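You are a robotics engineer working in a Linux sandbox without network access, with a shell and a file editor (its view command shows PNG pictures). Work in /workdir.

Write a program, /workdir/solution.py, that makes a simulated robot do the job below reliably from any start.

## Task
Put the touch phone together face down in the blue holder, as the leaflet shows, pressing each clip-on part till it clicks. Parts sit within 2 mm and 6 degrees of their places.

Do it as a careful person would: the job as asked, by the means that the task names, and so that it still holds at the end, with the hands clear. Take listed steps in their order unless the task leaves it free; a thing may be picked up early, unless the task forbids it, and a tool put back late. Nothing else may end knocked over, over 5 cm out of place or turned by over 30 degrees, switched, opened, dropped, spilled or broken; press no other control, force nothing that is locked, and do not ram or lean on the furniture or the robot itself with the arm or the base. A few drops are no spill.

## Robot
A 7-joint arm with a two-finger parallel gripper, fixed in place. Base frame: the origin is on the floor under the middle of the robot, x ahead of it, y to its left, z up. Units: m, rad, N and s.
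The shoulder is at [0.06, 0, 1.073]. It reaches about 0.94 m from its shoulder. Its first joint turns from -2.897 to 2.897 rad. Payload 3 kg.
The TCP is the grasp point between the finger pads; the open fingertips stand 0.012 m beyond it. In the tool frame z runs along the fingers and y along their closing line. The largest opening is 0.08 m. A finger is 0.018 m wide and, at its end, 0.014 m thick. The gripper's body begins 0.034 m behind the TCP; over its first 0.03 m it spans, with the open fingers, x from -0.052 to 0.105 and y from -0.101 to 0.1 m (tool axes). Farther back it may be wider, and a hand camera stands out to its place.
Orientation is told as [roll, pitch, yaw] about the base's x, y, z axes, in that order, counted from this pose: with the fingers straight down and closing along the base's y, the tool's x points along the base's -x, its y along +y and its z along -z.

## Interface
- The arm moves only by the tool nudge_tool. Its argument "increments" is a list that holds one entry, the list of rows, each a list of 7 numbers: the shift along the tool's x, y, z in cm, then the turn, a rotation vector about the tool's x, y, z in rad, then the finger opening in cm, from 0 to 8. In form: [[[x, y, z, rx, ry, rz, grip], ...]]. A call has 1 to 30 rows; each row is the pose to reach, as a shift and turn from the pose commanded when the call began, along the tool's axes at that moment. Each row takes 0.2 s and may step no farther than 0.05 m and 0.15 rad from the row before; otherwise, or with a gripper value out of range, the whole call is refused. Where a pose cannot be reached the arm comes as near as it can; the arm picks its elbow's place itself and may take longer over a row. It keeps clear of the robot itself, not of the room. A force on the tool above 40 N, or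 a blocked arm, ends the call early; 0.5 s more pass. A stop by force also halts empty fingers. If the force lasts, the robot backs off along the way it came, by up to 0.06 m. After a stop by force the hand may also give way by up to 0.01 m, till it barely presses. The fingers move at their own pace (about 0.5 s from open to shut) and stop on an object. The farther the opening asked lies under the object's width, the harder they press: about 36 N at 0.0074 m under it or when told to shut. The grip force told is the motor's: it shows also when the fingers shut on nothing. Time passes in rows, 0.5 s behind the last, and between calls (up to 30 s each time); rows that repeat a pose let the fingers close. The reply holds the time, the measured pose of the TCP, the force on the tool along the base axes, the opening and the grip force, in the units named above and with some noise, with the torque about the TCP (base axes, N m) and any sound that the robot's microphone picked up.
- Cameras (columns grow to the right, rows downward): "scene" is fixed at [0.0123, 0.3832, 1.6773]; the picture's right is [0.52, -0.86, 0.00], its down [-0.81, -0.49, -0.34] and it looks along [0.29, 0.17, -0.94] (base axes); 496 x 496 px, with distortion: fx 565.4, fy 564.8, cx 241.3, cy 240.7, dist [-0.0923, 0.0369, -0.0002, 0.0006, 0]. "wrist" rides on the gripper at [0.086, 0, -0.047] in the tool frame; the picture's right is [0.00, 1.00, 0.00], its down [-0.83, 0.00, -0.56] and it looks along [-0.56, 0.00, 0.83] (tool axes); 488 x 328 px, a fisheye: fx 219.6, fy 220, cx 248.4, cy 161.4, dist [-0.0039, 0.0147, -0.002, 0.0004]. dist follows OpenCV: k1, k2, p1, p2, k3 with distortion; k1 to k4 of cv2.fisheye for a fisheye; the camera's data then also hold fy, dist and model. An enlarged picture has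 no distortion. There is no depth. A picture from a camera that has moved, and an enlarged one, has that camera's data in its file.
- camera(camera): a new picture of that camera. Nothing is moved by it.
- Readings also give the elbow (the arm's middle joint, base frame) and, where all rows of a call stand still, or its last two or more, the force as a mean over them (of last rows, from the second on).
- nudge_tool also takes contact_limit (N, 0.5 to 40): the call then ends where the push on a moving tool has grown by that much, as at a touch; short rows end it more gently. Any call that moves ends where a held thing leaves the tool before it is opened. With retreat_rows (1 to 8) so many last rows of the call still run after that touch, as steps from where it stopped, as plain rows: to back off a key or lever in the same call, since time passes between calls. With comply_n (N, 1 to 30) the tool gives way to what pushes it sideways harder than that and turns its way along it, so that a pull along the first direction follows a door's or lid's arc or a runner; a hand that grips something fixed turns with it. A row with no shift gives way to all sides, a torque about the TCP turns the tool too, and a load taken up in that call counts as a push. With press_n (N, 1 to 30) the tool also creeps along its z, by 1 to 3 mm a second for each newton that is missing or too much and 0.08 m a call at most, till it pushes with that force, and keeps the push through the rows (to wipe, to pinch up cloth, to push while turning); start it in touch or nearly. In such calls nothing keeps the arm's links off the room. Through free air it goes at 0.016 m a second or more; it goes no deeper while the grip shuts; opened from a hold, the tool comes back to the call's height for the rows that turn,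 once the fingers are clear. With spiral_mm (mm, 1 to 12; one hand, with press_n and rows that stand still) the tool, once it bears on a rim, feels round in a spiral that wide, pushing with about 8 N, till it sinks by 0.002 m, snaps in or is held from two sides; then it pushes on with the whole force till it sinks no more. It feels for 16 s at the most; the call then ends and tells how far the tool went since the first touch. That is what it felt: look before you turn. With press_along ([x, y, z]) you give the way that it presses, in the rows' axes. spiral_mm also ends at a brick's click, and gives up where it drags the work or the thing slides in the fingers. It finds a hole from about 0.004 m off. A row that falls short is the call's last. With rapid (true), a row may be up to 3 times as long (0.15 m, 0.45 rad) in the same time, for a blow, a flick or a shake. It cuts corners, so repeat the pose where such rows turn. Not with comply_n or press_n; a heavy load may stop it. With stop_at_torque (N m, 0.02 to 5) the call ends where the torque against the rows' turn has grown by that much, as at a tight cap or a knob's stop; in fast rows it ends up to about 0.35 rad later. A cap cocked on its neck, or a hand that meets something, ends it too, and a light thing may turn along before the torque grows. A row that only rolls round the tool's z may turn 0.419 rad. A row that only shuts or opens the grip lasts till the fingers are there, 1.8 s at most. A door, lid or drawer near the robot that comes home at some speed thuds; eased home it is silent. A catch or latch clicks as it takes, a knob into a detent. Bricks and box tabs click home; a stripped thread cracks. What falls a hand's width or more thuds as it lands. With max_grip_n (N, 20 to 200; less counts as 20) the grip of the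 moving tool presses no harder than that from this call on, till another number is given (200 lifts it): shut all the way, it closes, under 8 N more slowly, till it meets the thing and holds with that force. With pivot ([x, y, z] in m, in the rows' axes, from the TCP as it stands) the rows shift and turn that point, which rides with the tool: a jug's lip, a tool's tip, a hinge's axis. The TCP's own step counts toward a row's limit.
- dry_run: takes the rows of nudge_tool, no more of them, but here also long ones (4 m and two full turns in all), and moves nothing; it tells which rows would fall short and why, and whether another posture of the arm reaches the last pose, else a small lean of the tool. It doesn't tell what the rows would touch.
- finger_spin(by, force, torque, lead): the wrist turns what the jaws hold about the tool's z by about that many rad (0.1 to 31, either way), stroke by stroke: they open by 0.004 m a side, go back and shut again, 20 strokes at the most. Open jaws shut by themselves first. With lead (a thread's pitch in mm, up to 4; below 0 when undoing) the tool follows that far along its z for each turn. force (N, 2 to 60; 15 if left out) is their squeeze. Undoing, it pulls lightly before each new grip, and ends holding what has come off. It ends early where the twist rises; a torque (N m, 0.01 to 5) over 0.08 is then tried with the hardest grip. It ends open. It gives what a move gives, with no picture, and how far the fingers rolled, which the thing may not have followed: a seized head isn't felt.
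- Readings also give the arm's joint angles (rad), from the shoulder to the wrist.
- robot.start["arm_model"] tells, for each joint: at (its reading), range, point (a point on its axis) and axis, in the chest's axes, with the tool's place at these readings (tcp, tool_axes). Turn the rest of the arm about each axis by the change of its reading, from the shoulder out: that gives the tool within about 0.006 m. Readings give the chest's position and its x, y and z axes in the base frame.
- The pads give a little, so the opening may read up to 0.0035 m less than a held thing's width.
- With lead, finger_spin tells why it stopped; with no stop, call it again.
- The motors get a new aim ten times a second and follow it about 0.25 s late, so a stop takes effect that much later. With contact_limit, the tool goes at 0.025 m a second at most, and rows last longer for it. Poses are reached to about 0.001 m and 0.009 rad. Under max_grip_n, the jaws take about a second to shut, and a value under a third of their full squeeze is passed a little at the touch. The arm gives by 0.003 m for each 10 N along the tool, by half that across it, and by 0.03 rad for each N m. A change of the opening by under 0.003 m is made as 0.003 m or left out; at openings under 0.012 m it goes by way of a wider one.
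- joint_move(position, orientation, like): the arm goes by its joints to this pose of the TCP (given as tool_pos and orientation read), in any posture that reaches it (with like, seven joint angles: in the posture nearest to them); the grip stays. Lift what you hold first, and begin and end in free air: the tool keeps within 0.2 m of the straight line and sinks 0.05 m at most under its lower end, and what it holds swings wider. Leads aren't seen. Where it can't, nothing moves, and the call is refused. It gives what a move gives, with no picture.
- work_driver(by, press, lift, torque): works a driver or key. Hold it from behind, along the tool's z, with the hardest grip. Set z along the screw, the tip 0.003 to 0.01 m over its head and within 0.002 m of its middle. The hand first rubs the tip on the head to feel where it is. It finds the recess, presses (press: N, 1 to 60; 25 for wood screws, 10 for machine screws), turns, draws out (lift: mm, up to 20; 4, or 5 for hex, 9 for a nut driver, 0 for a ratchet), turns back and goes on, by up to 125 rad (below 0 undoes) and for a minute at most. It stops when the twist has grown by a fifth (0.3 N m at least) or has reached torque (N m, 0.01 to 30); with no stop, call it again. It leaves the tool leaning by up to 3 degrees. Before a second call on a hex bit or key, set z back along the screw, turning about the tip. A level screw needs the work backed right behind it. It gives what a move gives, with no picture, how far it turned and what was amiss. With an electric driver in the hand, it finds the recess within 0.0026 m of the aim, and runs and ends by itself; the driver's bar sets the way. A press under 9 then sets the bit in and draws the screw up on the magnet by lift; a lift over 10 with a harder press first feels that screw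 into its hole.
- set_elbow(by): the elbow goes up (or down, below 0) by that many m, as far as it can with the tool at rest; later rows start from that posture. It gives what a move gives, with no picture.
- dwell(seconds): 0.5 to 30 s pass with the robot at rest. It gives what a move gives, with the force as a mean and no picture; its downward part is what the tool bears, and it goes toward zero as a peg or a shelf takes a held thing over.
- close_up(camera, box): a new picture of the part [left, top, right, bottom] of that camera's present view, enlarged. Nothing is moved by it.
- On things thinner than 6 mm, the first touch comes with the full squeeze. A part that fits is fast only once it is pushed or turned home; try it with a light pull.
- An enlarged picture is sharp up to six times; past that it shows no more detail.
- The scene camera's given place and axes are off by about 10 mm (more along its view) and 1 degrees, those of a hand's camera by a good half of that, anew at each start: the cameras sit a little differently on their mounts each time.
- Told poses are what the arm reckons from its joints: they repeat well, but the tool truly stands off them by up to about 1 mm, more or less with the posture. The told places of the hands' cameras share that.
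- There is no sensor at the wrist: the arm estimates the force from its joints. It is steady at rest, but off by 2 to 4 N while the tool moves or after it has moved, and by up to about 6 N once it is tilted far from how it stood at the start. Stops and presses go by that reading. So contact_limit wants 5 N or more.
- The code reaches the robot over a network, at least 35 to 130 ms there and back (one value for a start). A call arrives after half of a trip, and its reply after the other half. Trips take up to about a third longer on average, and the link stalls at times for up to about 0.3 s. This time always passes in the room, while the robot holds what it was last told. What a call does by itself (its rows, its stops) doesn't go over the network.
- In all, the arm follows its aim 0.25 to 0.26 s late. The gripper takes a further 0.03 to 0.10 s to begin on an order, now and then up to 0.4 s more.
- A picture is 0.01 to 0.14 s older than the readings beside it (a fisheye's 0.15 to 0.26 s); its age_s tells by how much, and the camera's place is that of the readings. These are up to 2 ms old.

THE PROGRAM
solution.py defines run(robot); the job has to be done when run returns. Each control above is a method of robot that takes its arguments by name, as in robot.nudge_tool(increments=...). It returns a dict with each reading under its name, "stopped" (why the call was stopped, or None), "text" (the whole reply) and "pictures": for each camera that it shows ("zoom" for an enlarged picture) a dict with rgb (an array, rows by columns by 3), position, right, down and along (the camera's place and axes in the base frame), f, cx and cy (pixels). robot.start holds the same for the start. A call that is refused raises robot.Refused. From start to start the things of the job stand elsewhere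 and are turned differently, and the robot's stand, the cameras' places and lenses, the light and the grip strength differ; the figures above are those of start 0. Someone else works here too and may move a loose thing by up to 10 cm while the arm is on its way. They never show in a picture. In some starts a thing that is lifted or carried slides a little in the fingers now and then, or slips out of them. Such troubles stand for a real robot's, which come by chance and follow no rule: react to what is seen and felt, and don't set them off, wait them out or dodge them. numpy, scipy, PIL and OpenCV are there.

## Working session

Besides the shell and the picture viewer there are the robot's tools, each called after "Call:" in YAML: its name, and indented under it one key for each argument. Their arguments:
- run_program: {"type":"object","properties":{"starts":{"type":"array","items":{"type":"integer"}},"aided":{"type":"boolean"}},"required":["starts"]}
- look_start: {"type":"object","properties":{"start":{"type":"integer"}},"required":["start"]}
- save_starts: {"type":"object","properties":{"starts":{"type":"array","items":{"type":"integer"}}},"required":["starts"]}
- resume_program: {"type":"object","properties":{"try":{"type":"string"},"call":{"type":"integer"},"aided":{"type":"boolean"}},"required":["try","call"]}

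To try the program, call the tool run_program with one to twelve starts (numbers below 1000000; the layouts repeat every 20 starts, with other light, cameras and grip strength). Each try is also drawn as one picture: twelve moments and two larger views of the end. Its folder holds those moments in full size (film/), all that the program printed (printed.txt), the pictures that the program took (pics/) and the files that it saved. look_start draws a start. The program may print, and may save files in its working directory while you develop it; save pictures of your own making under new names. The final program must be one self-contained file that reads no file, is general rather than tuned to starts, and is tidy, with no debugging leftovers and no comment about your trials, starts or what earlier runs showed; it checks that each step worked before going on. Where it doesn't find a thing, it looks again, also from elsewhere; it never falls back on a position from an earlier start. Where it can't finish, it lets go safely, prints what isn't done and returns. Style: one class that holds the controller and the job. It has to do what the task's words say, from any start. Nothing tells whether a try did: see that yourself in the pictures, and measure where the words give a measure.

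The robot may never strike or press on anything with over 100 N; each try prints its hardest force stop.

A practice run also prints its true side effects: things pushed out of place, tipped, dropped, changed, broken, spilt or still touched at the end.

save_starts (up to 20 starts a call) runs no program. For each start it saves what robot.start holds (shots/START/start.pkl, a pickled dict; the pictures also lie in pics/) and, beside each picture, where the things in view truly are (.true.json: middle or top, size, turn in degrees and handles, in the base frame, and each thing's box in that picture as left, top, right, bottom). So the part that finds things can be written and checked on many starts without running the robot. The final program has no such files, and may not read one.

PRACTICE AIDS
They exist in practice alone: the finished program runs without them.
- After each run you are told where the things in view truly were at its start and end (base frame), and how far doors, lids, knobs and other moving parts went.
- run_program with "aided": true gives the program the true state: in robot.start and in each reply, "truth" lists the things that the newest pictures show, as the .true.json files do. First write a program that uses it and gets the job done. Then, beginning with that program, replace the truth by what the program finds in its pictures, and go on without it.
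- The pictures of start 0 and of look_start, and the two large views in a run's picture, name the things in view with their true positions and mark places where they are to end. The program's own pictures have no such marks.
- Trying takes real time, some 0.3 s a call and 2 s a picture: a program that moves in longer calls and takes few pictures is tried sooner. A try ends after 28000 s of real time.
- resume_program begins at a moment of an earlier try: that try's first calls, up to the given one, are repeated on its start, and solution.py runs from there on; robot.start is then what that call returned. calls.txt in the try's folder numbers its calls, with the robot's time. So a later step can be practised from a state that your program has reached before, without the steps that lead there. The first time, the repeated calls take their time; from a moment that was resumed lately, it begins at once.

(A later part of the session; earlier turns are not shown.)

```bash
cd /workdir && ls && wc -l src/*.py && cat build.sh && cat src/c_job.py
```

```text
__pycache__
ba0.py
build.sh
c7.npy
camlib.py
d16.npy
devlib.py
job.py
kin.py
lg.py
meas.py
mont.py
pics
runs
shots
solution.py
src
start0
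t10.py
t2.py
t3.py
t4.py
t5.py
t6.py
t7.py
t8.py
t9.py
t_fit.py
t_hold0.py
viz.py
  185 src/a_models.py
  273 src/b_vision.py
  434 src/c_job.py
   15 src/x_servo.py
   77 src/z_dev.py
  984 total
#!/bin/bash
cd /workdir; cat src/a_models.py <(echo) src/b_vision.py src/c_job.py src/${1:-z_dev}.py > solution.py; python3 -m py_compile solution.py
@dataclass
class Part:
    """How a part is held and where it goes; lengths in mm."""
    name: str
    base: str        # the thing that carries its seat
    seat: tuple      # in the base's frame
    turn: float      # of the hand against the part: 0 closes the jaws across the phone
    width: float     # between the jaws
    hold: float      # height of the fingertips over the part's underside
    floor: float     # the lowest the fingertips may go, in the base's frame
    top: float       # height of the face on which it is pressed
    clips: bool = False


ALONG = -np.pi / 2
PARTS = [
    Part("touch panel", "holder", (0, 0, 0), 0, 58, 0.7, 0.7, 1.4),
    Part("display module", "touch panel", (0, 0, 1.4), 0, 49.6, 0.8, 5.0, 3.0),
    Part("home button", "touch panel", (-45.9, 0, 1.4), ALONG, 8, 1.0, 7.6, 3.0),
    Part("earpiece", "touch panel", (45.9, 0, 1.4), ALONG, 6, 1.0, 7.6, 3.0),
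    Part("main board", "touch panel", (0, 0, 4.5), 0, 49.6, -0.9, 5.0, 1.2),
    Part("camera", "main board", (44, 8, 1.2), 0, 9, 1.5, 3.7, 7.1, True),
    Part("shield can", "main board", (-2, 0, 1.2), 0, 18, 0.2, 1.8, 2.3, True),
    Part("inner frame", "touch panel", (0, 0, 4.5), 0, 58, 0.5, 1.0, 4.5, True),
    Part("coin motor", "inner frame", (43.9, -13, 4.5), ALONG, 10, 1.0, 7.5, 3.3),
    Part("ringer", "inner frame", (-45.9, 0, 4.5), ALONG, 10, 1.2, 6.6, 3.8),
    Part("memory card", "inner frame", (24, 15, 6.1), 0, 11, -0.9, 7.5, 1.1, True),
    Part("sim card", "inner frame", (24, -11, 6.1), 0, 25, -0.9, 7.5, 0.85, True),
    Part("battery", "inner frame", (-12, 0, 4.5), 0, 37.6, 1.2, 6.6, 4.7, True),
    Part("back cover", "inner frame", (0, 0, 5.5), 0, 58, 0.5, 1.0, 5.3, True),
]

TOOL = pose(z=0.012) @ np.diag([1.0, -1, -1, 1])   # the TCP's frame in the hand's
SHOULDER = np.array([0.06, 0.0])
REACH = 0.785          # from the shoulder, with the fingers straight down
HOLDER_HEIGHT = 0.758  # a first guess; it is then felt
CRUISE = 0.03          # height of the fingertips over the holder while the hand travels
BEHIND = 0.012         # the leaflet leaves the hand this much room behind the holder's middle
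PROUD = 1.3 * MM       # a clip-on part stands this much too high until it has clicked
LYING = np.array([2 * MM, 2 * MM, 1 * MM, 0.002, 0.002, 0.05])
SEATED = np.array([0.5 * MM, 0.5 * MM, 0.1 * MM, 0.001, 0.001, 0.01])
LOOSE = np.array([1 * MM, 1 * MM, 1 * MM, 0.05, 0.05, 0.05])
HELD = np.array([1.0 * MM, 0.4 * MM, 0.15 * MM, 0.005, 0.01, 0.01])


class Trouble(Exception):
    """A step that could not be done."""


class PhoneAssembler:
    """Controls the arm and does the job.

    The hand's frame lies between the fingertips, with z up and x toward the hand camera.
    """

    def __init__(self, robot):
        self.robot = robot
        self.read(robot.start)
        self.aim, self.unsure, self.clicked = self.hand, False, False
        self.opening = 0.08
        self.fisheye = robot.start["pictures"]["wrist"]
        self.mount = np.linalg.inv(self.hand) @ View(self.fisheye).told
        self.correction = np.eye(4)
        self.level = HOLDER_HEIGHT
        self.placed, self.stands, self.pulls, self.overview = {}, [], [], []

    def note(self, *words):
        pass

    # Moving

    def read(self, reply):
        self.reply = reply
        tool = np.eye(4)
        tool[:3, :3] = Rotation.from_euler("xyz", reply["orientation"]).as_matrix() * (-1, 1, -1)
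        tool[:3, 3] = reply["tool_pos"]
        self.hand = tool @ np.linalg.inv(TOOL)

    def nudge(self, steps, **options):
        rows = [[*map(float, step[:3] * 100), *map(float, step[3:]), self.opening * 100]
                for step in steps]
        self.read(self.robot.nudge_tool(increments=[rows], **options))
        self.clicked |= any(line.startswith("heard") and ("snap" in line or "click" in line)
                            for line in self.reply["text"].splitlines())

    def move(self, *targets, pace=0.03, trust=0.35, **options):
        """Goes straight through poses, `pace` a row, and tells whether it got there unstopped.

        Rows count from the commanded pose, which is not told: `aim` keeps track of it, and is
        drawn toward the measured pose by the share `trust`.
        """
        path = [self.aim @ TOOL]
        for target in targets:
            start, step = path[-1], between(path[-1], target @ TOOL)
            count = int(max(np.linalg.norm(step[:3]) / pace, np.linalg.norm(step[3:]) / 0.12)) + 1
            path += [start @ twist(step * min(k / count, 1)) for k in range(1, count + 2)]
        for first in range(0, len(path) - 1, 24):
            rows = path[first + 1:first + 25]
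            self.nudge([between(path[first], row) for row in rows + rows[-1:]], **options)
            if self.reply["stopped"]:
                self.aim, self.unsure = self.hand, True
                return False
        error = between(targets[-1], self.hand)
        if self.unsure or (trust and np.linalg.norm(error[:3]) > 2.5 * MM):
            trust, self.unsure = 1, False
        self.aim = targets[-1] @ twist(error * trust)
        return True

    def rise(self, height, pace=0.01):
        self.move(pose(z=height) @ self.aim, pace=pace)

    def travel(self, target):
        """Goes to a pose by way of the cruising height."""
        height = self.level + CRUISE
        path = [pose(z=height - self.aim[2, 3]) @ self.aim] if self.aim[2, 3] < height - 3 * MM else []
        if target[2, 3] < height:
            path.append(pose(z=height - target[2, 3]) @ target)
        if not self.move(*path, target):
            raise Trouble(f"the arm was stopped on its way: {self.reply['stopped']}")

    def settle(self, target, across, upward):
        """Comes down onto a pose, and anew from above while the joints stick too far off it."""
        for attempt in range(6):
            path = [pose(z=4 * MM) @ target] if attempt else []
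            if not self.move(*path, target, pace=3 * MM, contact_limit=10):
                raise Trouble("something was in the hand's way")
            error = between(target, self.hand)
            self.note("settle", error * 1000)
            slack = 1 + 0.15 * attempt
            if np.linalg.norm(error[:2]) < across * slack and abs(error[2]) < upward * slack:
                return

    def set_opening(self, opening, **options):
        self.opening = float(np.clip(opening, 0, 0.08))
        self.nudge([np.zeros(6)] * 6, **options)

    def feel(self, depth):
        """Lowers the hand slowly by up to `depth`; tells whether it touched something."""
        return not self.move(pose(z=-depth) @ self.aim, pace=0.7 * MM, trust=0, contact_limit=6)

    # Looking

    def snap(self, spot, radius):
        """An enlarged picture of the surroundings of a point, from where the hand is."""
        wide = View(self.fisheye)
        wide.frame = self.hand @ self.mount @ self.correction
        size = np.array(wide.rgb.shape[1::-1])
        middle = np.clip(wide.project(spot), 30, size - 30)
        half = max(30, wide.lens["f"] * np.arctan(radius / np.linalg.norm(spot - wide.frame[:3, 3])))
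        corners = np.r_[np.maximum(middle - half, 0), np.minimum(middle + half, size)]
        for _ in range(3):
            reply = self.robot.close_up(camera="wrist", box=[int(c) for c in corners])
            view = View(reply["pictures"]["zoom"], self.correction)
            drift = between(self.hand @ self.mount, view.told)
            self.mount = self.mount @ twist(0.1 * drift)
            if np.linalg.norm(drift[:3] + 0.1 * np.cross(drift[3:], UP)) < 0.7 * MM:
                break
            self.note("drift", drift * 1000)
            self.read(self.robot.dwell(seconds=0.5))
        return view

    def look(self, spot, radius, yaw, ahead, height):
        """Photographs a point with the fingertips `ahead` of it and `height` over it."""
        target = pose(*spot, yaw) @ pose(-ahead, 0, height)
        target[2, 3] = max(target[2, 3], self.level + CRUISE)
        out = target[:2, 3] - SHOULDER
        target[:2, 3] -= out * max(0.0, 1 - (REACH + 0.01) / np.linalg.norm(out))
        self.opening = 0.08
        self.travel(target)
        return self.snap(spot, radius)

    def look_over(self, name, place, turn, margin=5 * MM, slanting=True):
        """Steep and slanting views of a thing, with the hand turned as it is to work there."""
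        drawing, yaw = DRAWINGS[name], yaw_of(place) + turn
        middle = apply(place, (0, 0, drawing.height))
        if drawing.radius > 0.045:
            views = [self.look(apply(place, (x, 0, drawing.height)), 0.042 + margin, yaw, 0.06, 0.05)
                     for x in (-0.028, 0.028)]
        else:
            views = [self.look(middle, drawing.radius + margin, yaw, 0.065, 0.04)]
        if slanting:
            views.append(self.look(middle, 0.8 * drawing.radius + margin, yaw, 0.0, 0.03))
        return views

    def find_holder(self):
        """Finds the holder in the scene camera's picture and confirms it from above."""
        scene = View(self.robot.start["pictures"]["scene"])
        outline = HOLDER.without(HOLDER.mark > 0)
        for _, guess in scan(outline, [scene], pose(0.4, 0.3, self.level), (0.5, 0.6),
                             np.radians(np.arange(0, 180, 4)), 3 * MM, count=6):
            colours, seen = scene.sample(apply(guess, outline.points * 0.7)[None])
            if np.mean(likeness(tone(colours), "blue") * seen) < 0.3:
                continue
            outward = np.arctan2(*(guess[:2, 3] - SHOULDER)[::-1])
            yaw = outward + np.pi + wrap(yaw_of(guess) + ALONG - outward - np.pi, np.pi)
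            view = self.look(guess[:3, 3], 0.11, yaw, 0.02, 0.15)
            score, place = best_match(
                HOLDER, [view], [guess @ pose(z=z, yaw=turn) for z in (-0.005, 0, 0.005) for turn in (0, np.pi)],
                (0.05, 0.05), turns_within(HOLDER, 0.14, MM), MM)
            self.note("holder", score, place[:3, 3], np.degrees(yaw_of(place)))
            if score > 0.5:
                return place
        raise Trouble("the holder was not found")

    def calibrate_camera(self, holder):
        """Feels the holder's height, then fits the camera's mounting to views of the holder."""
        self.opening = 0.0
        self.travel(holder @ pose(z=0.02))
        if not self.feel(0.035):
            raise Trouble("the holder's top was not felt")
        self.level = self.hand[2, 3]
        self.note("level", self.level, self.reply["ft_force"])
        holder[2, 3] = self.level
        self.rise(0.02)
        views = []
        for turn in (0.3, ALONG):
            for x, ahead, height in ((0.0, 0.07, 0.11), (0.03, 0.06, 0.05), (-0.03, 0.06, 0.05),
                                     (0.02, -0.01, 0.04), (0.0, -0.02, 0.09)):
                views.append(self.look(apply(holder, (x, 0, 0)), 0.075, yaw_of(holder) + turn,
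                                       ahead, height))
        self.correction, result = calibrate(HOLDER, views, holder)
        self.note("calibrated", between(np.eye(4), self.correction) * 1000, result)
        if result.quality < 0.6:
            raise Trouble("the hand camera could not be calibrated")
        self.placed["holder"] = pose(*result.place[:3, 3], yaw_of(result.place))

    def survey(self):
        """Photographs the work area from above."""
        spots = [self.placed["holder"] @ pose(x, y, -2 * MM)
                 for y, xs in ((-0.01, (0.2, 0.01, -0.18)), (-0.14, (-0.18, 0.01, 0.2))) for x in xs]
        self.overview = [(spot, self.look(spot[:3, 3], 0.115, yaw_of(spot) + ALONG, 0.03, 0.15))
                         for spot in spots]

    def candidates(self, name, anywhere):
        """The likeliest places of a part in the survey's pictures, best first."""
        drawing = DRAWINGS[name]
        cell = (1.5 if drawing.radius > 0.025 else 0.8) * MM
        turns = turns_within(drawing, np.pi if anywhere else 0.2, cell)
        peaks = [peak for spot, view in self.overview
                 for drop in ((0, 0.014) if anywhere else (0,))
                 for peak in scan(drawing, [view], spot @ pose(z=-drop), (0.115, 0.1), turns, cell, 2)]
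        chosen = []
        for score, place in sorted(peaks, key=lambda peak: -peak[0]):
            apart = all(np.linalg.norm(between(place, other)[:2]) > 0.012 for _, other in chosen)
            if score > 0.4 and apart and between(self.placed["holder"], place)[1] < 0.08:
                chosen.append((score, place))
        self.note("candidates", name, " ".join("%.2f%s" % (s, between(self.placed["holder"], p)[[0, 1, 2, 5]] * 1000)
                                               for s, p in chosen[:3]))
        return [place for _, place in chosen[:3]]

    def match(self, name, views, guess, half, heights, angle, spread):
        """Searches views for a thing round a guess, and measures it; None if it is not there."""
        drawing = DRAWINGS[name]
        cell = (0.6 if drawing.radius > 0.025 else 0.3) * MM
        score, near = best_match(drawing, views, [guess @ pose(z=z * MM) for z in heights],
                                 (half, half), turns_within(drawing, angle, cell), cell)
        result = fit(drawing, views, near, spread, reach=0.8 * MM)
        self.note("match", name, score, between(guess, result.place) * 1000, result)
        return result.place if score > 0.55 and result.quality > 0.7 and result.weakest > 0.5 else None

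    def measure(self, part, guess, anywhere):
        """The exact pose of a loose part that is about at `guess`, or None."""
        views = self.look_over(part.name, guess, part.turn, (12 if anywhere else 7) * MM)
        heights = np.arange(-16, 16.1, 0.8) if anywhere else np.arange(-1.6, 1.7, 0.8)
        return self.match(part.name, views, guess, (10 if anywhere else 6) * MM, heights, 0.15, LYING)

    def locate(self, part):
        for attempt in range(3):
            if attempt:
                self.survey()
            for guess in self.candidates(part.name, attempt == 2)[:1 + 2 * bool(attempt)]:
                guess = self.bring_near(guess) @ guess
                place = self.measure(part, guess, attempt == 2)
                if place is not None:
                    return place
        raise Trouble(f"the {part.name} was not found")

    # Trays

    def bring_near(self, place):
        """Draws a part's tray forward if the part is out of reach or too near the leaflet."""
        holder = self.placed["holder"]
        forward = -holder[:3, 1]
        x, y = between(holder, place)[:2]
        distance = max(0.0, y - BEHIND)
        while np.linalg.norm((place[:3, 3] + distance * forward)[:2] - SHOULDER) > REACH and distance < 0.13:
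            distance += 2 * MM
        stands = [stand for stand in self.stands if abs(between(holder, stand)[0] - x) < 0.04]
        if distance < 3 * MM or not stands:
            return np.eye(4)
        shift = pose(*(forward * distance))
        self.note("pull", distance)
        self.slide_tray(stands[0], shift)
        self.stands = [shift @ stand if any(stand is s for s in stands) else stand for stand in self.stands]
        self.pulls.append((shift @ stands[0], shift))
        self.overview = []
        return shift

    def slide_tray(self, stand, shift):
        """Grips an empty stand and moves its tray along the table."""
        self.look(stand[:3, 3], 0.05, yaw_of(stand), 0.04, 0.05)
        self.opening = 0.06
        self.travel(pose(z=8 * MM) @ stand)
        self.feel(13 * MM)
        self.set_opening(0, max_grip_n=20)
        self.note("stand", self.reply["grip_width"], self.reply["text"])
        self.move(shift @ self.aim, pace=0.008, trust=0)
        self.note("slid", self.reply["text"])
        self.set_opening(self.reply["grip_width"] + 0.012)
        self.rise(0.02)

    # Parts

    def pick(self, part, place):
        """Grips a part and lifts it; gives its expected pose in the hand."""
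        grip = pose(*apply(place, (0, 0, part.hold * MM)), yaw_of(place) + part.turn)
        self.opening = min(0.08, (part.width + 10) * MM)
        self.travel(pose(z=0.012) @ grip)
        self.settle(grip, 0.7 * MM, 0.3 * MM)
        held = np.linalg.inv(self.hand) @ place
        self.set_opening(0, max_grip_n=20)
        self.note("gripped", part.name, self.reply["grip_width"], self.reply["grip_force"],
                  self.reply["ft_force"], held[:3, 3] * 1000)
        self.check_grip(part)
        self.rise(6 * MM, pace=2 * MM)
        self.rise(0.02)
        return pose(held[0, 3], 0, held[2, 3], -part.turn)

    def check_grip(self, part):
        if abs(self.reply["grip_width"] / MM - part.width + 1) > 2.5:
            raise Trouble(f"the {part.name} is not in the fingers")

    def look_at_held(self, part, held):
        """Measures a part in the fingers, leaving out the edges that the pads cover."""
        self.check_grip(part)
        drawing, place = DRAWINGS[part.name], self.hand @ held
        x, y, _ = apply(held, drawing.points).T
        drawing = drawing.without((np.abs(y) > (part.width / 2 - 0.9) * MM) & (np.abs(x) < 0.025))
        view = self.snap(apply(place, (0, 0, drawing.height)), 0.85 * drawing.radius + 5 * MM)
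        spread = HELD if part.turn == 0 else HELD[[1, 0, 2, 4, 3, 5]]
        cell = (0.6 if drawing.radius > 0.025 else 0.3) * MM
        score, near = scan(drawing, [view], place, (8 * MM, MM) if part.turn == 0 else (MM, 8 * MM), [0], cell)[0]
        result = fit(drawing, [view], near, spread, prior=place)
        self.note("held", part.name, self.reply["grip_width"], score, between(place, result.place) * 1000, result)
        return np.linalg.inv(self.hand) @ result.place

    def seat_of(self, part):
        return self.placed[part.base] @ pose(*np.multiply(part.seat, MM))

    def put(self, part, held):
        seat = self.seat_of(part) @ pose(z=PROUD * part.clips)
        self.travel(pose(z=0.014) @ seat @ np.linalg.inv(held))
        held = self.look_at_held(part, held)
        down = seat @ np.linalg.inv(held)
        lowest = max(down[2, 3], apply(self.placed[part.base], (0, 0, part.floor * MM))[2])
        start = max(down[2, 3] + (8 if part.base == "holder" else 4.5) * MM, lowest + 2 * MM)
        self.settle(pose(z=start - down[2, 3]) @ down, 0.3 * MM, MM)
        self.check_grip(part)
        touched = self.feel(self.hand[2, 3] - lowest)
        self.note("lowered", part.name, touched, between(down, self.hand) * 1000,
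                  (self.hand[2, 3] - lowest) * 1000, self.reply["ft_force"])
        self.set_opening((part.width + 5) * MM)
        self.rise(8 * MM, pace=3 * MM)

    def inspect(self, part):
        """The pose of a part at its seat, or None if it is not there."""
        seat = self.seat_of(part)
        views = self.look_over(part.name, seat, part.turn)
        return self.match(part.name, views, seat, 4 * MM, np.arange(0, 4.1, 0.7), 0.15, LOOSE)

    def press(self, part):
        """Presses a part with the shut fingertips, harder step by step, till it clicks."""
        face = self.seat_of(part) @ pose(z=part.top * MM)
        self.opening = 0.0
        self.travel(pose(z=7 * MM) @ face)
        if not self.feel(10 * MM):
            raise Trouble(f"the {part.name} was not felt in its seat")
        self.note("touch", part.name, (self.hand[2, 3] - face[2, 3]) * 1000, self.reply["ft_force"])
        for force in (10, 16, 22, 27, 31, 34):
            if self.clicked:
                break
            felt = np.array(self.reply["ft_force"])
            step = np.r_[felt[:2] * 0.12, (felt[2] - force) * 0.27] * MM
            self.unsure = False
            self.move(pose(*step) @ self.aim, pace=MM, trust=0)
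            self.note("press", part.name, (self.hand[2, 3] - face[2, 3]) * 1000, self.reply["ft_force"], self.clicked)
        self.unsure = True
        self.move(pose(z=face[2, 3] + 0.015 - self.aim[2, 3]) @ self.aim, pace=4 * MM)

    def refresh_base(self, part):
        name = part.base
        views = self.look_over(name, self.placed[name], part.turn, slanting=False)
        result = fit(DRAWINGS[name], views, self.placed[name], SEATED)
        self.note("base", name, between(self.placed[name], result.place) * 1000, result)
        self.placed[name] = pose(*result.place[:2, 3], self.placed[name][2, 3], yaw_of(result.place))

    def fit_part(self, part):
        self.refresh_base(part)
        for attempt in range(3):
            try:
                if not self.overview:
                    self.survey()
                place = self.locate(part)
                held = self.pick(part, place)
                if attempt == 0:
                    self.stands.append(place)
                held = self.look_at_held(part, held)
                self.clicked = False
                self.put(part, held)
                break
            except Trouble as trouble:
                self.note("TROUBLE", trouble)
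                self.overview = []
        else:
            raise Trouble(f"the {part.name} could not be brought to its seat")
        place = self.inspect(part)
        if place is None:
            raise Trouble(f"the {part.name} is not in its seat")
        if part.clips:
            self.press(part)
            if not self.clicked:
                raise Trouble(f"the {part.name} did not click")
        offset = between(self.seat_of(part), place)
        self.placed[part.name] = self.seat_of(part) @ pose(offset[0], offset[1], 0, offset[5])

    def do_job(self):
        self.calibrate_camera(self.find_holder())
        for part in PARTS:
            self.fit_part(part)
        for stand, shift in reversed(self.pulls):
            self.slide_tray(stand, np.linalg.inv(shift))
        self.travel(self.placed["holder"] @ pose(0, -0.1, 0.15))
```

```bash
cd /workdir && cat src/a_models.py src/b_vision.py
```

```text
"""Puts the touch phone together, face down in the blue holder, in the leaflet's order.

Every part is found by the edges of its outline and markings. The hand camera is first
calibrated on the holder; each part is then measured where it lies, again in the fingers,
and once more in its seat. Poses are 4x4 matrices in the base frame, in m. A part's frame
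lies in the middle of its underside, with x toward the earpiece end; its drawing is in mm.
"""
import copy
from dataclasses import dataclass

import cv2
import numpy as np
from scipy.spatial.transform import Rotation

MM = 0.001
UP = np.array([0, 0, 1.0])
EDGE_NOISE = 0.2   # mm, of one edge point
SHAKE = 0.001      # rad, of the hand camera's told pose
COLOURS = {
    "wood": (150, 112, 62), "table": (150, 150, 145), "blue": (48, 72, 110),
    "rose": (185, 130, 105), "cream": (190, 180, 155), "glass": (135, 133, 130),
    "black": (40, 40, 40), "white": (200, 200, 190), "orange": (175, 95, 25),
    "laminate": (50, 68, 92), "gold": (200, 170, 80), "silver": (165, 163, 150),
    "teal": (35, 115, 85), "red": (165, 55, 45), "yellow": (190, 150, 25),
    "green": (50, 115, 60), "amber": (185, 140, 55), "lens": (35, 50, 110),
}


def box(length, width, x=0.0, y=0.0, corner=0.4, sides="nesw"):
    """The straight sides of a rectangle, anticlockwise, less `corner` at both ends."""
    a, b = length / 2, width / 2
    lines = {"s": (corner - a, -b, a - corner, -b), "e": (a, corner - b, a, b - corner),
             "n": (a - corner, b, corner - a, b), "w": (-a, b - corner, -a, corner - b)}
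    return [np.add(lines[side], (x, y, x, y)) for side in sides]


def disc(radius, x=0.0, y=0.0):
    """Short tangents all round a circle, anticlockwise."""
    turns = np.linspace(0, 2 * np.pi, 12 if radius < 2 else 24, endpoint=False)
    return [np.array([x + radius * c + 0.1 * s, y + radius * s - 0.1 * c,
                      x + radius * c - 0.1 * s, y + radius * s + 0.1 * c])
            for c, s in zip(np.cos(turns), np.sin(turns))]


def mark(lines, height, inside, outside=None, wall=0.0, bevel=0.0, glossy=False):
    """An edge between two colours; outside None is whatever the part lies on.

    `wall` is the height of a step that drops outward (above 0) or inward (below 0), `bevel`
    the radius that rounds it. On a glossy face, reflections may change the colour.
    """
    return lines, height, inside, outside, wall, bevel, glossy


def tone(colours):
    return np.log(np.asarray(colours, np.float32) + 12)


class Drawing:
    """Sample points along a thing's edges, with their normals and colours."""

    def __init__(self, spacing, *marks):
        rows, self.inside = [], []
        for index, (lines, height, inside, outside, wall, bevel, glossy) in enumerate(marks):
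            self.inside.append(inside)
            step = tone(COLOURS[outside or "wood"]) - tone(COLOURS[inside])
            for x0, y0, x1, y1 in lines:
                length = np.hypot(x1 - x0, y1 - y0)
                count = max(1, round(length / spacing))
                for t in (np.arange(count) + 0.5) / count:
                    rows.append([x0 + t * (x1 - x0), y0 + t * (y1 - y0), height,
                                 (y1 - y0) / length, (x0 - x1) / length, 0, wall, bevel, index,
                                 outside is None or glossy, *(step / np.linalg.norm(step))])
        rows = np.array(rows, float)
        self.points, self.normals = rows[:, :3] * MM, rows[:, 3:6]
        self.wall, self.bevel, self.mark = rows[:, 6] * MM, rows[:, 7] * MM, rows[:, 8].astype(int)
        self.any_colour, self.contrast = rows[:, 9] > 0, rows[:, 10:13]
        self.height = float(np.median(self.points[:, 2]))
        self.radius = float(np.linalg.norm(self.points[:, :2], axis=1).max())

    def seen_from(self, eye):
        """The sample points, moved round their bevels to where an eye at that place sees them."""
        sight = eye - self.points
        tilt = np.arctan2(-np.sum(sight * self.normals, axis=1), sight[:, 2])[:, None]
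        return self.points + self.bevel[:, None] * (
            (np.cos(tilt) - 1) * self.normals + (np.sin(tilt) - 1) * UP)

    def spread_out(self, count):
        """About `count` of the sample points, as many from each mark."""
        groups = [np.flatnonzero(self.mark == index) for index in np.unique(self.mark)]
        share = (np.arange(count // len(groups)) + 0.5) / (count // len(groups))
        return np.concatenate([group[(share * len(group)).astype(int)] for group in groups])

    def without(self, hidden):
        """A copy that lacks the sample points marked as hidden."""
        other = copy.copy(self)
        for name in ("points", "normals", "wall", "bevel", "mark", "any_colour", "contrast"):
            setattr(other, name, getattr(self, name)[~hidden])
        return other


DRAWINGS = {
    "holder": Drawing(
        2.0,
        mark(box(136, 84, corner=4, sides="ns") + box(136, 24, 0, 26, sides="ew")
             + box(136, 24, 0, -26, sides="ew"), 0, "blue", "table", 18, 2.25),
        mark([(45.95, 5.4, 45.95, -5.4), (46.76, -5.49, 53.24, -0.61),
              (53.24, 0.61, 46.76, 5.49)] * 3, 0, "yellow", "blue")),
    "touch panel": Drawing(
        2.0,
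        mark(box(111.9, 58, corner=10), 4.5, "rose", None, 4.5),
        mark(box(67.9, 46), 1.3, "glass", "cream", glossy=True),
        mark(box(5, 12, 45.9) * 3, 1.3, "black", "cream")),
    "display module": Drawing(
        2.0,
        mark(box(73, 49.6), 3.0, "white", None, 3.0),
        mark(box(13.9, 30, -28.95, sides="nes"), 2.9, "orange", "white")),
    "home button": Drawing(
        0.8,
        mark(box(8, 18, corner=1), 3.0, "amber", None, 3.0, 0.4),
        mark(disc(1.63) * 3, 3.0, "black", "amber")),
    "earpiece": Drawing(
        0.8,
        mark(box(6, 15, corner=0.7), 3.0, "black", None, 3.0, 0.2),
        mark(box(3.7, 10.1), 3.0, "white", "black")),
    "main board": Drawing(
        2.0,
        mark(box(104, 49.8, corner=7), 1.2, "laminate", None, 1.2),
        mark(box(26.05, 20.05, -2), 1.2, "gold", "laminate"),
        mark(box(23.9, 17.9, -2), 1.2, "laminate", "gold"),
        mark(box(13.1, 15, 22, -8.9), 2.1, "silver", "laminate", 1.0),
        mark(box(5.9, 14, -44.05, 4), 2.1, "silver", "laminate", 1.0),
        mark([line for y in (-4, -8, -12) for line in box(4.1, 2.5, 36, y)],
             1.2, "gold", "laminate")),
    "camera": Drawing(
        0.6,
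        mark(box(9, 9, corner=0.7), 5.0, "black", None, 5.0),
        mark(disc(1.63) * 3, 7.1, "lens", "black", glossy=True)),
    "shield can": Drawing(
        1.0,
        mark(box(23.9, 17.95, corner=0.6), 2.3, "silver", None, 2.3, 0.3),
        mark([line for x in (-7, 0, 7) for y in (-4, 4) for line in disc(0.6, x, y)],
             2.3, "black", "silver")),
    "inner frame": Drawing(
        2.0,
        mark(box(111.9, 58, corner=10), 5.5, "rose", None, 5.5),
        mark(box(15.6, 26, 24, -11, sides="ew") + box(15.6, 12, 24, 15, sides="ew"),
             6.1, "black", "cream", 1.6),
        mark(box(6.1, 6.1, 24, -11.05) + box(6.1, 6.1, 24, 14.95), 6.1, "gold", "black"),
        mark(box(46, 35, -12, sides="nsw"), 4.5, "glass", "cream", glossy=True),
        mark(box(11.9, 11.9, 44, 7.9), 4.5, "black", "cream", -0.2)),
    "coin motor": Drawing(
        0.8,
        mark(disc(5.02), 3.3, "silver", None, 3.3),
        mark(disc(3.83), 3.3, "green", "silver")),
    "ringer": Drawing(
        1.0,
        mark(box(10, 22, corner=0.8), 3.8, "black", None, 3.8, 0.4),
        mark(box(7.3, 17.1), 3.8, "red", "black")),
    "memory card": Drawing(
        0.8,
        mark(box(15, 6.4, 0, -2.3, sides="esw"), 1.1, "black", None, 1.1),
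        mark(box(15, 4.4, 0, 3.3, sides="new"), 1.1, "red", None, 1.1),
        mark(box(15, 4.4, 0, 3.3, sides="s"), 1.1, "red", "black")),
    "sim card": Drawing(
        1.0,
        mark([(-7.1, -12.5, 7.1, -12.5), (7.5, -12.1, 7.5, 7.6), (2.6, 12.5, -7.1, 12.5),
              (-7.5, 12.1, -7.5, -12.1)], 0.85, "yellow", None, 0.85),
        mark([(7.1, 8.45, 3.5, 12.05)] * 3, 0.85, "yellow", "black")),
    "battery": Drawing(
        1.5,
        mark([(-23.4, -18.9, 19.6, -18.9), (19.6, 18.9, -23.4, 18.9), (-24.4, 18, -24.4, -18)],
             4.7, "teal", None, 4.7, 0.4),
        mark(box(24.5, 9.25, -7.3, -10.55), 4.7, "white", "teal"),
        mark([(20.45, -18, 20.45, 18)], 4.7, "teal", "black"),
        mark([line for y in (-9, 0, 9) for line in box(3.2, 3.7, 22.9, y, sides="ns")],
             4.7, "gold", "black")),
    "back cover": Drawing(
        2.0,
        mark(box(111.9, 58, corner=10), 5.3, "rose", None, 5.3),
        mark(disc(5.4, 44, 8), 5.3, "white", "rose", glossy=True),
        mark(disc(3.7, 44, 8), 5.3, "black", "white"),
        mark(box(6.9, 16, -45.95, sides="ew") * 2, 5.3, "black", "rose")),
}
HOLDER = DRAWINGS["holder"]

def pose(x=0.0, y=0.0, z=0.0, yaw=0.0):
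    c, s = np.cos(yaw), np.sin(yaw)
    return np.array([[c, -s, 0, x], [s, c, 0, y], [0, 0, 1, z], [0, 0, 0, 1.0]])


def twist(six):
    """The pose given by a shift and a rotation vector."""
    out = np.eye(4)
    out[:3, 3], out[:3, :3] = six[:3], Rotation.from_rotvec(six[3:6]).as_matrix()
    return out


def between(a, b):
    """Shift and rotation vector that lead from pose a to pose b, in a's axes."""
    step = np.linalg.inv(a) @ b
    return np.r_[step[:3, 3], Rotation.from_matrix(step[:3, :3]).as_rotvec()]


def apply(frame, points):
    return np.asarray(points) @ frame[:3, :3].T + frame[:3, 3]


def yaw_of(frame):
    return np.arctan2(frame[1, 0], frame[0, 0])


def wrap(angle, period=2 * np.pi):
    return (angle + period / 2) % period - period / 2


class View:
    """A picture with its lens; `frame` is the camera's pose, `told` that pose uncorrected."""

    def __init__(self, picture, correction=np.eye(4)):
        self.lens = picture
        self.rgb = picture["rgb"].astype(np.float32)
        self.told = np.eye(4)
        axes = np.column_stack([picture["right"], picture["down"], picture["along"]])
        self.told[:3, :3] = Rotation.from_matrix(axes).as_matrix()
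        self.told[:3, 3] = picture["position"]
        self.frame = self.told @ correction

    def project(self, points, frame=None):
        frame = self.frame if frame is None else frame
        local = (points - frame[:3, 3]) @ frame[:3, :3]
        flat = local[..., :2] / np.maximum(local[..., 2:], 1e-3)
        lens = self.lens
        if "dist" in lens:
            r = np.linalg.norm(flat, axis=-1, keepdims=True) + 1e-9
            k = lens["dist"]
            if lens["model"] == "fisheye":
                a = np.arctan(r)
                flat = flat * a / r * np.polyval([k[3], k[2], k[1], k[0], 1], a * a)
            else:
                flat = flat * np.polyval([k[4], k[1], k[0], 1], np.minimum(r * r, 1))
        return flat * (lens["f"], lens.get("fy", lens["f"])) + (lens["cx"], lens["cy"])

    def sample(self, points):
        """Colours at a 2-d array of points, and whether each point is in the picture."""
        pixels = self.project(points).astype(np.float32)
        rows, columns = self.rgb.shape[:2]
        seen = np.all((pixels > 1) & (pixels < (columns - 2, rows - 2)), axis=-1)
        return cv2.remap(self.rgb, pixels, None, cv2.INTER_LINEAR,
                         borderMode=cv2.BORDER_REPLICATE), seen


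def edge_map(views, middle, half, cell):
    """Colour edges of about unit strength, and tones, on a grid round the pose `middle`."""
    xs, ys = (np.arange(-h, h + 1) * cell for h in half)
    grid = apply(middle, np.stack([*np.meshgrid(xs, ys), np.zeros((len(ys), len(xs)))], axis=-1))
    edges, tones, weight = (np.zeros(grid.shape[:2] + (n,), np.float32) for n in (6, 3, 1))
    for view in views:
        colours, seen = view.sample(grid)
        level = tone(cv2.GaussianBlur(colours, (0, 0), 0.9))
        slope = np.dstack([cv2.Sobel(level, -1, 1, 0), cv2.Sobel(level, -1, 0, 1)]) / 8
        slope /= np.linalg.norm(slope, axis=-1, keepdims=True) + 0.03
        edges += slope * seen[..., None]
        tones += tone(colours) * seen[..., None]
        weight += seen[..., None]
    return edges / np.maximum(weight, 1), tones / np.maximum(weight, 1)


def likeness(tones, colour):
    """How well tones match a named colour, from 0 to 1; tint counts more than brightness."""
    difference = tones - tone(COLOURS[colour])
    bright = difference.mean(axis=-1)
    tint = np.sum((difference - bright[..., None]) ** 2, axis=-1)
    return np.exp(-tint / 0.1 - bright ** 2 / 0.9)


def scan(drawing, views, middle, half, turns, cell, count=1):
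    """The best few poses of a drawing in the plane of `middle`, within `half`, with scores."""
    rim = int(drawing.radius / cell) + 3
    nx, ny = (round(h / cell) for h in half)
    heights = dict(zip(drawing.mark, drawing.points[:, 2]))
    maps = {height: edge_map(views, middle @ pose(z=height), (nx + rim, ny + rim), cell)
            for height in set(heights.values())}
    edges = {index: maps[height][0] for index, height in heights.items()}
    fills = {index: likeness(maps[height][1], drawing.inside[index])
             for index, height in heights.items()}
    picked, filled = drawing.spread_out(96), drawing.spread_out(48)
    inner = drawing.points[filled] - drawing.normals[filled] * max(0.6 * MM, 0.9 * cell)
    best = np.full((2 * ny + 1, 2 * nx + 1), -1, np.float32)
    best_turn = np.zeros_like(best)
    for turn in turns:
        axes = pose(yaw=turn)[:2, :2]
        normals = drawing.normals[picked, :2] @ axes.T
        wanted = (normals[:, :, None] * drawing.contrast[picked, None, :]).reshape(-1, 1, 6)
        score = np.zeros_like(best)
        cells = np.round(drawing.points[picked, :2] @ axes.T / cell).astype(int) + rim
        for (i, j), index, weights in zip(cells, drawing.mark[picked], wanted * 0.65 / len(picked)):
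            score += cv2.transform(edges[index][j:j + 2 * ny + 1, i:i + 2 * nx + 1], weights)
        cells = np.round(inner[:, :2] @ axes.T / cell).astype(int) + rim
        for (i, j), index in zip(cells, drawing.mark[filled]):
            score += fills[index][j:j + 2 * ny + 1, i:i + 2 * nx + 1] * (0.35 / len(filled))
        best_turn[score > best] = turn
        best = np.maximum(best, score)
    peaks = []
    for _ in range(count):
        j, i = np.unravel_index(best.argmax(), best.shape)
        peaks.append((float(best[j, i]),
                      middle @ pose((i - nx) * cell, (j - ny) * cell, yaw=best_turn[j, i])))
        cv2.circle(best, (int(i), int(j)), int(0.6 * rim) + 2, -1, -1)
    return peaks


def best_match(drawing, views, guesses, half, turns, cell):
    """The best score and pose from scans round several guesses, such as at several heights."""
    return max((scan(drawing, views, guess, half, turns, cell)[0] for guess in guesses),
               key=lambda peak: peak[0])


def turns_within(drawing, angle, cell):
    """Turns up to `angle` either way, so close that no edge moves by much more than a cell."""
    count = int(np.ceil(angle * drawing.radius / (1.5 * cell)))
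    return np.linspace(-angle, angle, 2 * count + 1)


@dataclass
class Edges:
    """Where a drawing's sample points were found in one view."""
    view: View
    points: np.ndarray
    pixels: np.ndarray
    across: np.ndarray
    index: np.ndarray
    expected: np.ndarray

    def misfit(self, place, camera):
        """Distance of each point from its edge, in mm across the line of sight."""
        pixels = self.view.project(apply(place, self.points), camera)
        return np.sum((pixels - self.pixels) * self.across, axis=1)


def find_edges(drawing, view, place, reach):
    """Looks up to `reach` either side of each expected edge for the right step in colour."""
    own = drawing.seen_from(apply(np.linalg.inv(place), view.frame[:3, 3]))
    points = apply(place, own)
    normals = drawing.normals @ place[:3, :3].T
    along = np.cross(place[:3, 2], normals)
    sight = view.frame[:3, 3] - points
    wall_shown = drawing.wall * np.sum(normals * sight, axis=1) / np.abs(sight @ place[:3, 2])
    pixel = np.linalg.norm(sight, axis=1).mean() / view.lens["f"]
    step = max(0.6 * pixel, reach / 25)
    count = int(reach / step) + 4
    offsets = np.arange(-count, count + 1) * step
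    lines = points[:, None] + offsets[:, None] * normals[:, None]
    strips = [view.sample(lines + side * pixel * along[:, None]) for side in (-1.5, 0, 1.5)]
    profile = cv2.GaussianBlur(np.mean([s[0] for s in strips], axis=0), (5, 1), 1.0)
    usable = strips[1][1].all(axis=1) & (wall_shown < 0.2 * MM)

    change = tone(profile[:, 4:]) - tone(profile[:, :-4])
    size = np.linalg.norm(change, axis=-1)
    aligned = np.sum(change * drawing.contrast[:, None], axis=-1)
    strength = np.where(drawing.any_colour[:, None], size, np.where(aligned > 0.6 * size, aligned, 0))
    slope = np.linalg.norm(profile[:, 3:-1] - profile[:, 1:-3], axis=-1)
    peak = (slope[:, 1:-1] >= slope[:, :-2]) & (slope[:, 1:-1] > slope[:, 2:])
    strength = strength[:, 1:-1] * peak
    nearness = np.exp(-0.5 * (offsets[3:-3] / reach) ** 2)
    rows, k = np.arange(len(points)), (np.sqrt(strength) * nearness).argmax(axis=1)
    left, top, right = (slope[rows, k + i] for i in range(3))
    found = offsets[k + 3] + step * 0.5 * (left - right) / np.minimum(left - 2 * top + right, -1e-6)

    index = np.flatnonzero(usable & (strength[rows, k] > 0.06))
    spots = points[index] + found[index, None] * normals[index]
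    pixels = view.project(spots)
    tangent = view.project(spots + MM * along[index]) - pixels
    across = tangent[:, ::-1] * (1, -1) / np.linalg.norm(tangent, axis=1, keepdims=True)
    return Edges(view, own[index], pixels, across * pixel / MM, index, usable)


def robust_step(misfits, x, tolerance):
    """Improves the unknowns x, each in units of its expected size; stray edges count little."""
    first = misfits(x)
    slopes = np.column_stack([(misfits(x + step) - first) / 0.01 for step in 0.01 * np.eye(len(x))])
    change = np.zeros(len(x))
    for width in tolerance * np.array([4, 3, 2, 1.5, 1, 1, 1, 1]):
        weights = 1 / (1 + ((first + slopes @ change) / width) ** 2) ** 2 / EDGE_NOISE ** 2
        change = -np.linalg.solve((slopes.T * weights) @ slopes + np.eye(len(x)),
                                  (slopes.T * weights) @ first + x)
    return x + change


def shaken(camera, wobble):
    """A camera's pose, turned a little: its told pose is unsteady by about SHAKE."""
    return camera @ twist(np.r_[0, 0, 0, wobble * SHAKE, 0])


def calibrate(drawing, views, place):
    """The hand camera's mounting error, and the pose of a level thing of known height."""
    spread = np.array([5 * MM] * 3 + [0.012] * 3 + [10 * MM, 10 * MM, 0.02 * MM, 0.002, 0.002, 0.05])

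    def unpack(x):
        return twist(x[:6] * spread[:6]), place @ twist(x[6:12] * spread[6:])

    def misfits(x):
        correction, spot = unpack(x)
        return np.concatenate([edges.misfit(spot, shaken(edges.view.told @ correction, wobble))
                               for edges, wobble in zip(found, x[12:].reshape(-1, 2))])

    x = np.zeros(12 + 2 * len(views))
    found = []
    for view in views:
        _, near = scan(drawing, [view], place, (0.015, 0.015), turns_within(drawing, 0.05, MM), MM)[0]
        near = fit(drawing, [view], near, np.array([3 * MM, 3 * MM, 6 * MM, 0.015, 0.015, 0.04]),
                   reach=4 * MM)
        found += near.found
    for tolerance in (5, 1, 0.3):
        x = robust_step(misfits, x, tolerance)
    for radius in (1.0, 0.5, 0.35):
        correction, spot = unpack(x)
        for view in views:
            view.frame = view.told @ correction
        found = [find_edges(drawing, view, spot, radius * MM) for view in views]
        x = robust_step(misfits, x, radius / 2)
    correction, spot = unpack(x)
    return correction, Fit.judge(drawing, spot, found, misfits(x))


@dataclass
class Fit:
    """A measured pose, and the shares of the edges in view that agree with it."""
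    place: np.ndarray
    quality: float   # of all edges
    weakest: float   # of the mark that agrees least
    found: list

    @classmethod
    def judge(cls, drawing, place, found, misfits):
        marks = np.concatenate([drawing.mark[edges.index] for edges in found])
        agreeing = np.bincount(marks[np.abs(misfits) < 0.2], minlength=len(drawing.inside))
        expected = sum(np.bincount(drawing.mark[edges.expected], minlength=len(drawing.inside))
                       for edges in found)
        return cls(place, agreeing.sum() / max(expected.sum(), 10),
                   np.min((agreeing + 1) / (expected + 1)), found)


def fit(drawing, views, start, spread, prior=None, reach=MM):
    """Refines the pose `start` of a drawing, held to `prior` by the deviations `spread`."""
    prior = start if prior is None else prior

    def misfits(x):
        place = prior @ twist(x[:6] * spread)
        return np.concatenate([edges.misfit(place, shaken(edges.view.frame, wobble))
                               for edges, wobble in zip(found, x[6:].reshape(-1, 2))])

    x = np.r_[between(prior, start) / spread, np.zeros(2 * len(views))]
    for radius in (reach, reach * 0.65, 0.5 * MM, 0.4 * MM):
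        found = [find_edges(drawing, view, prior @ twist(x[:6] * spread), radius) for view in views]
        x = robust_step(misfits, x, radius / MM / 2)
    return Fit.judge(drawing, prior @ twist(x[:6] * spread), found, misfits(x))
```

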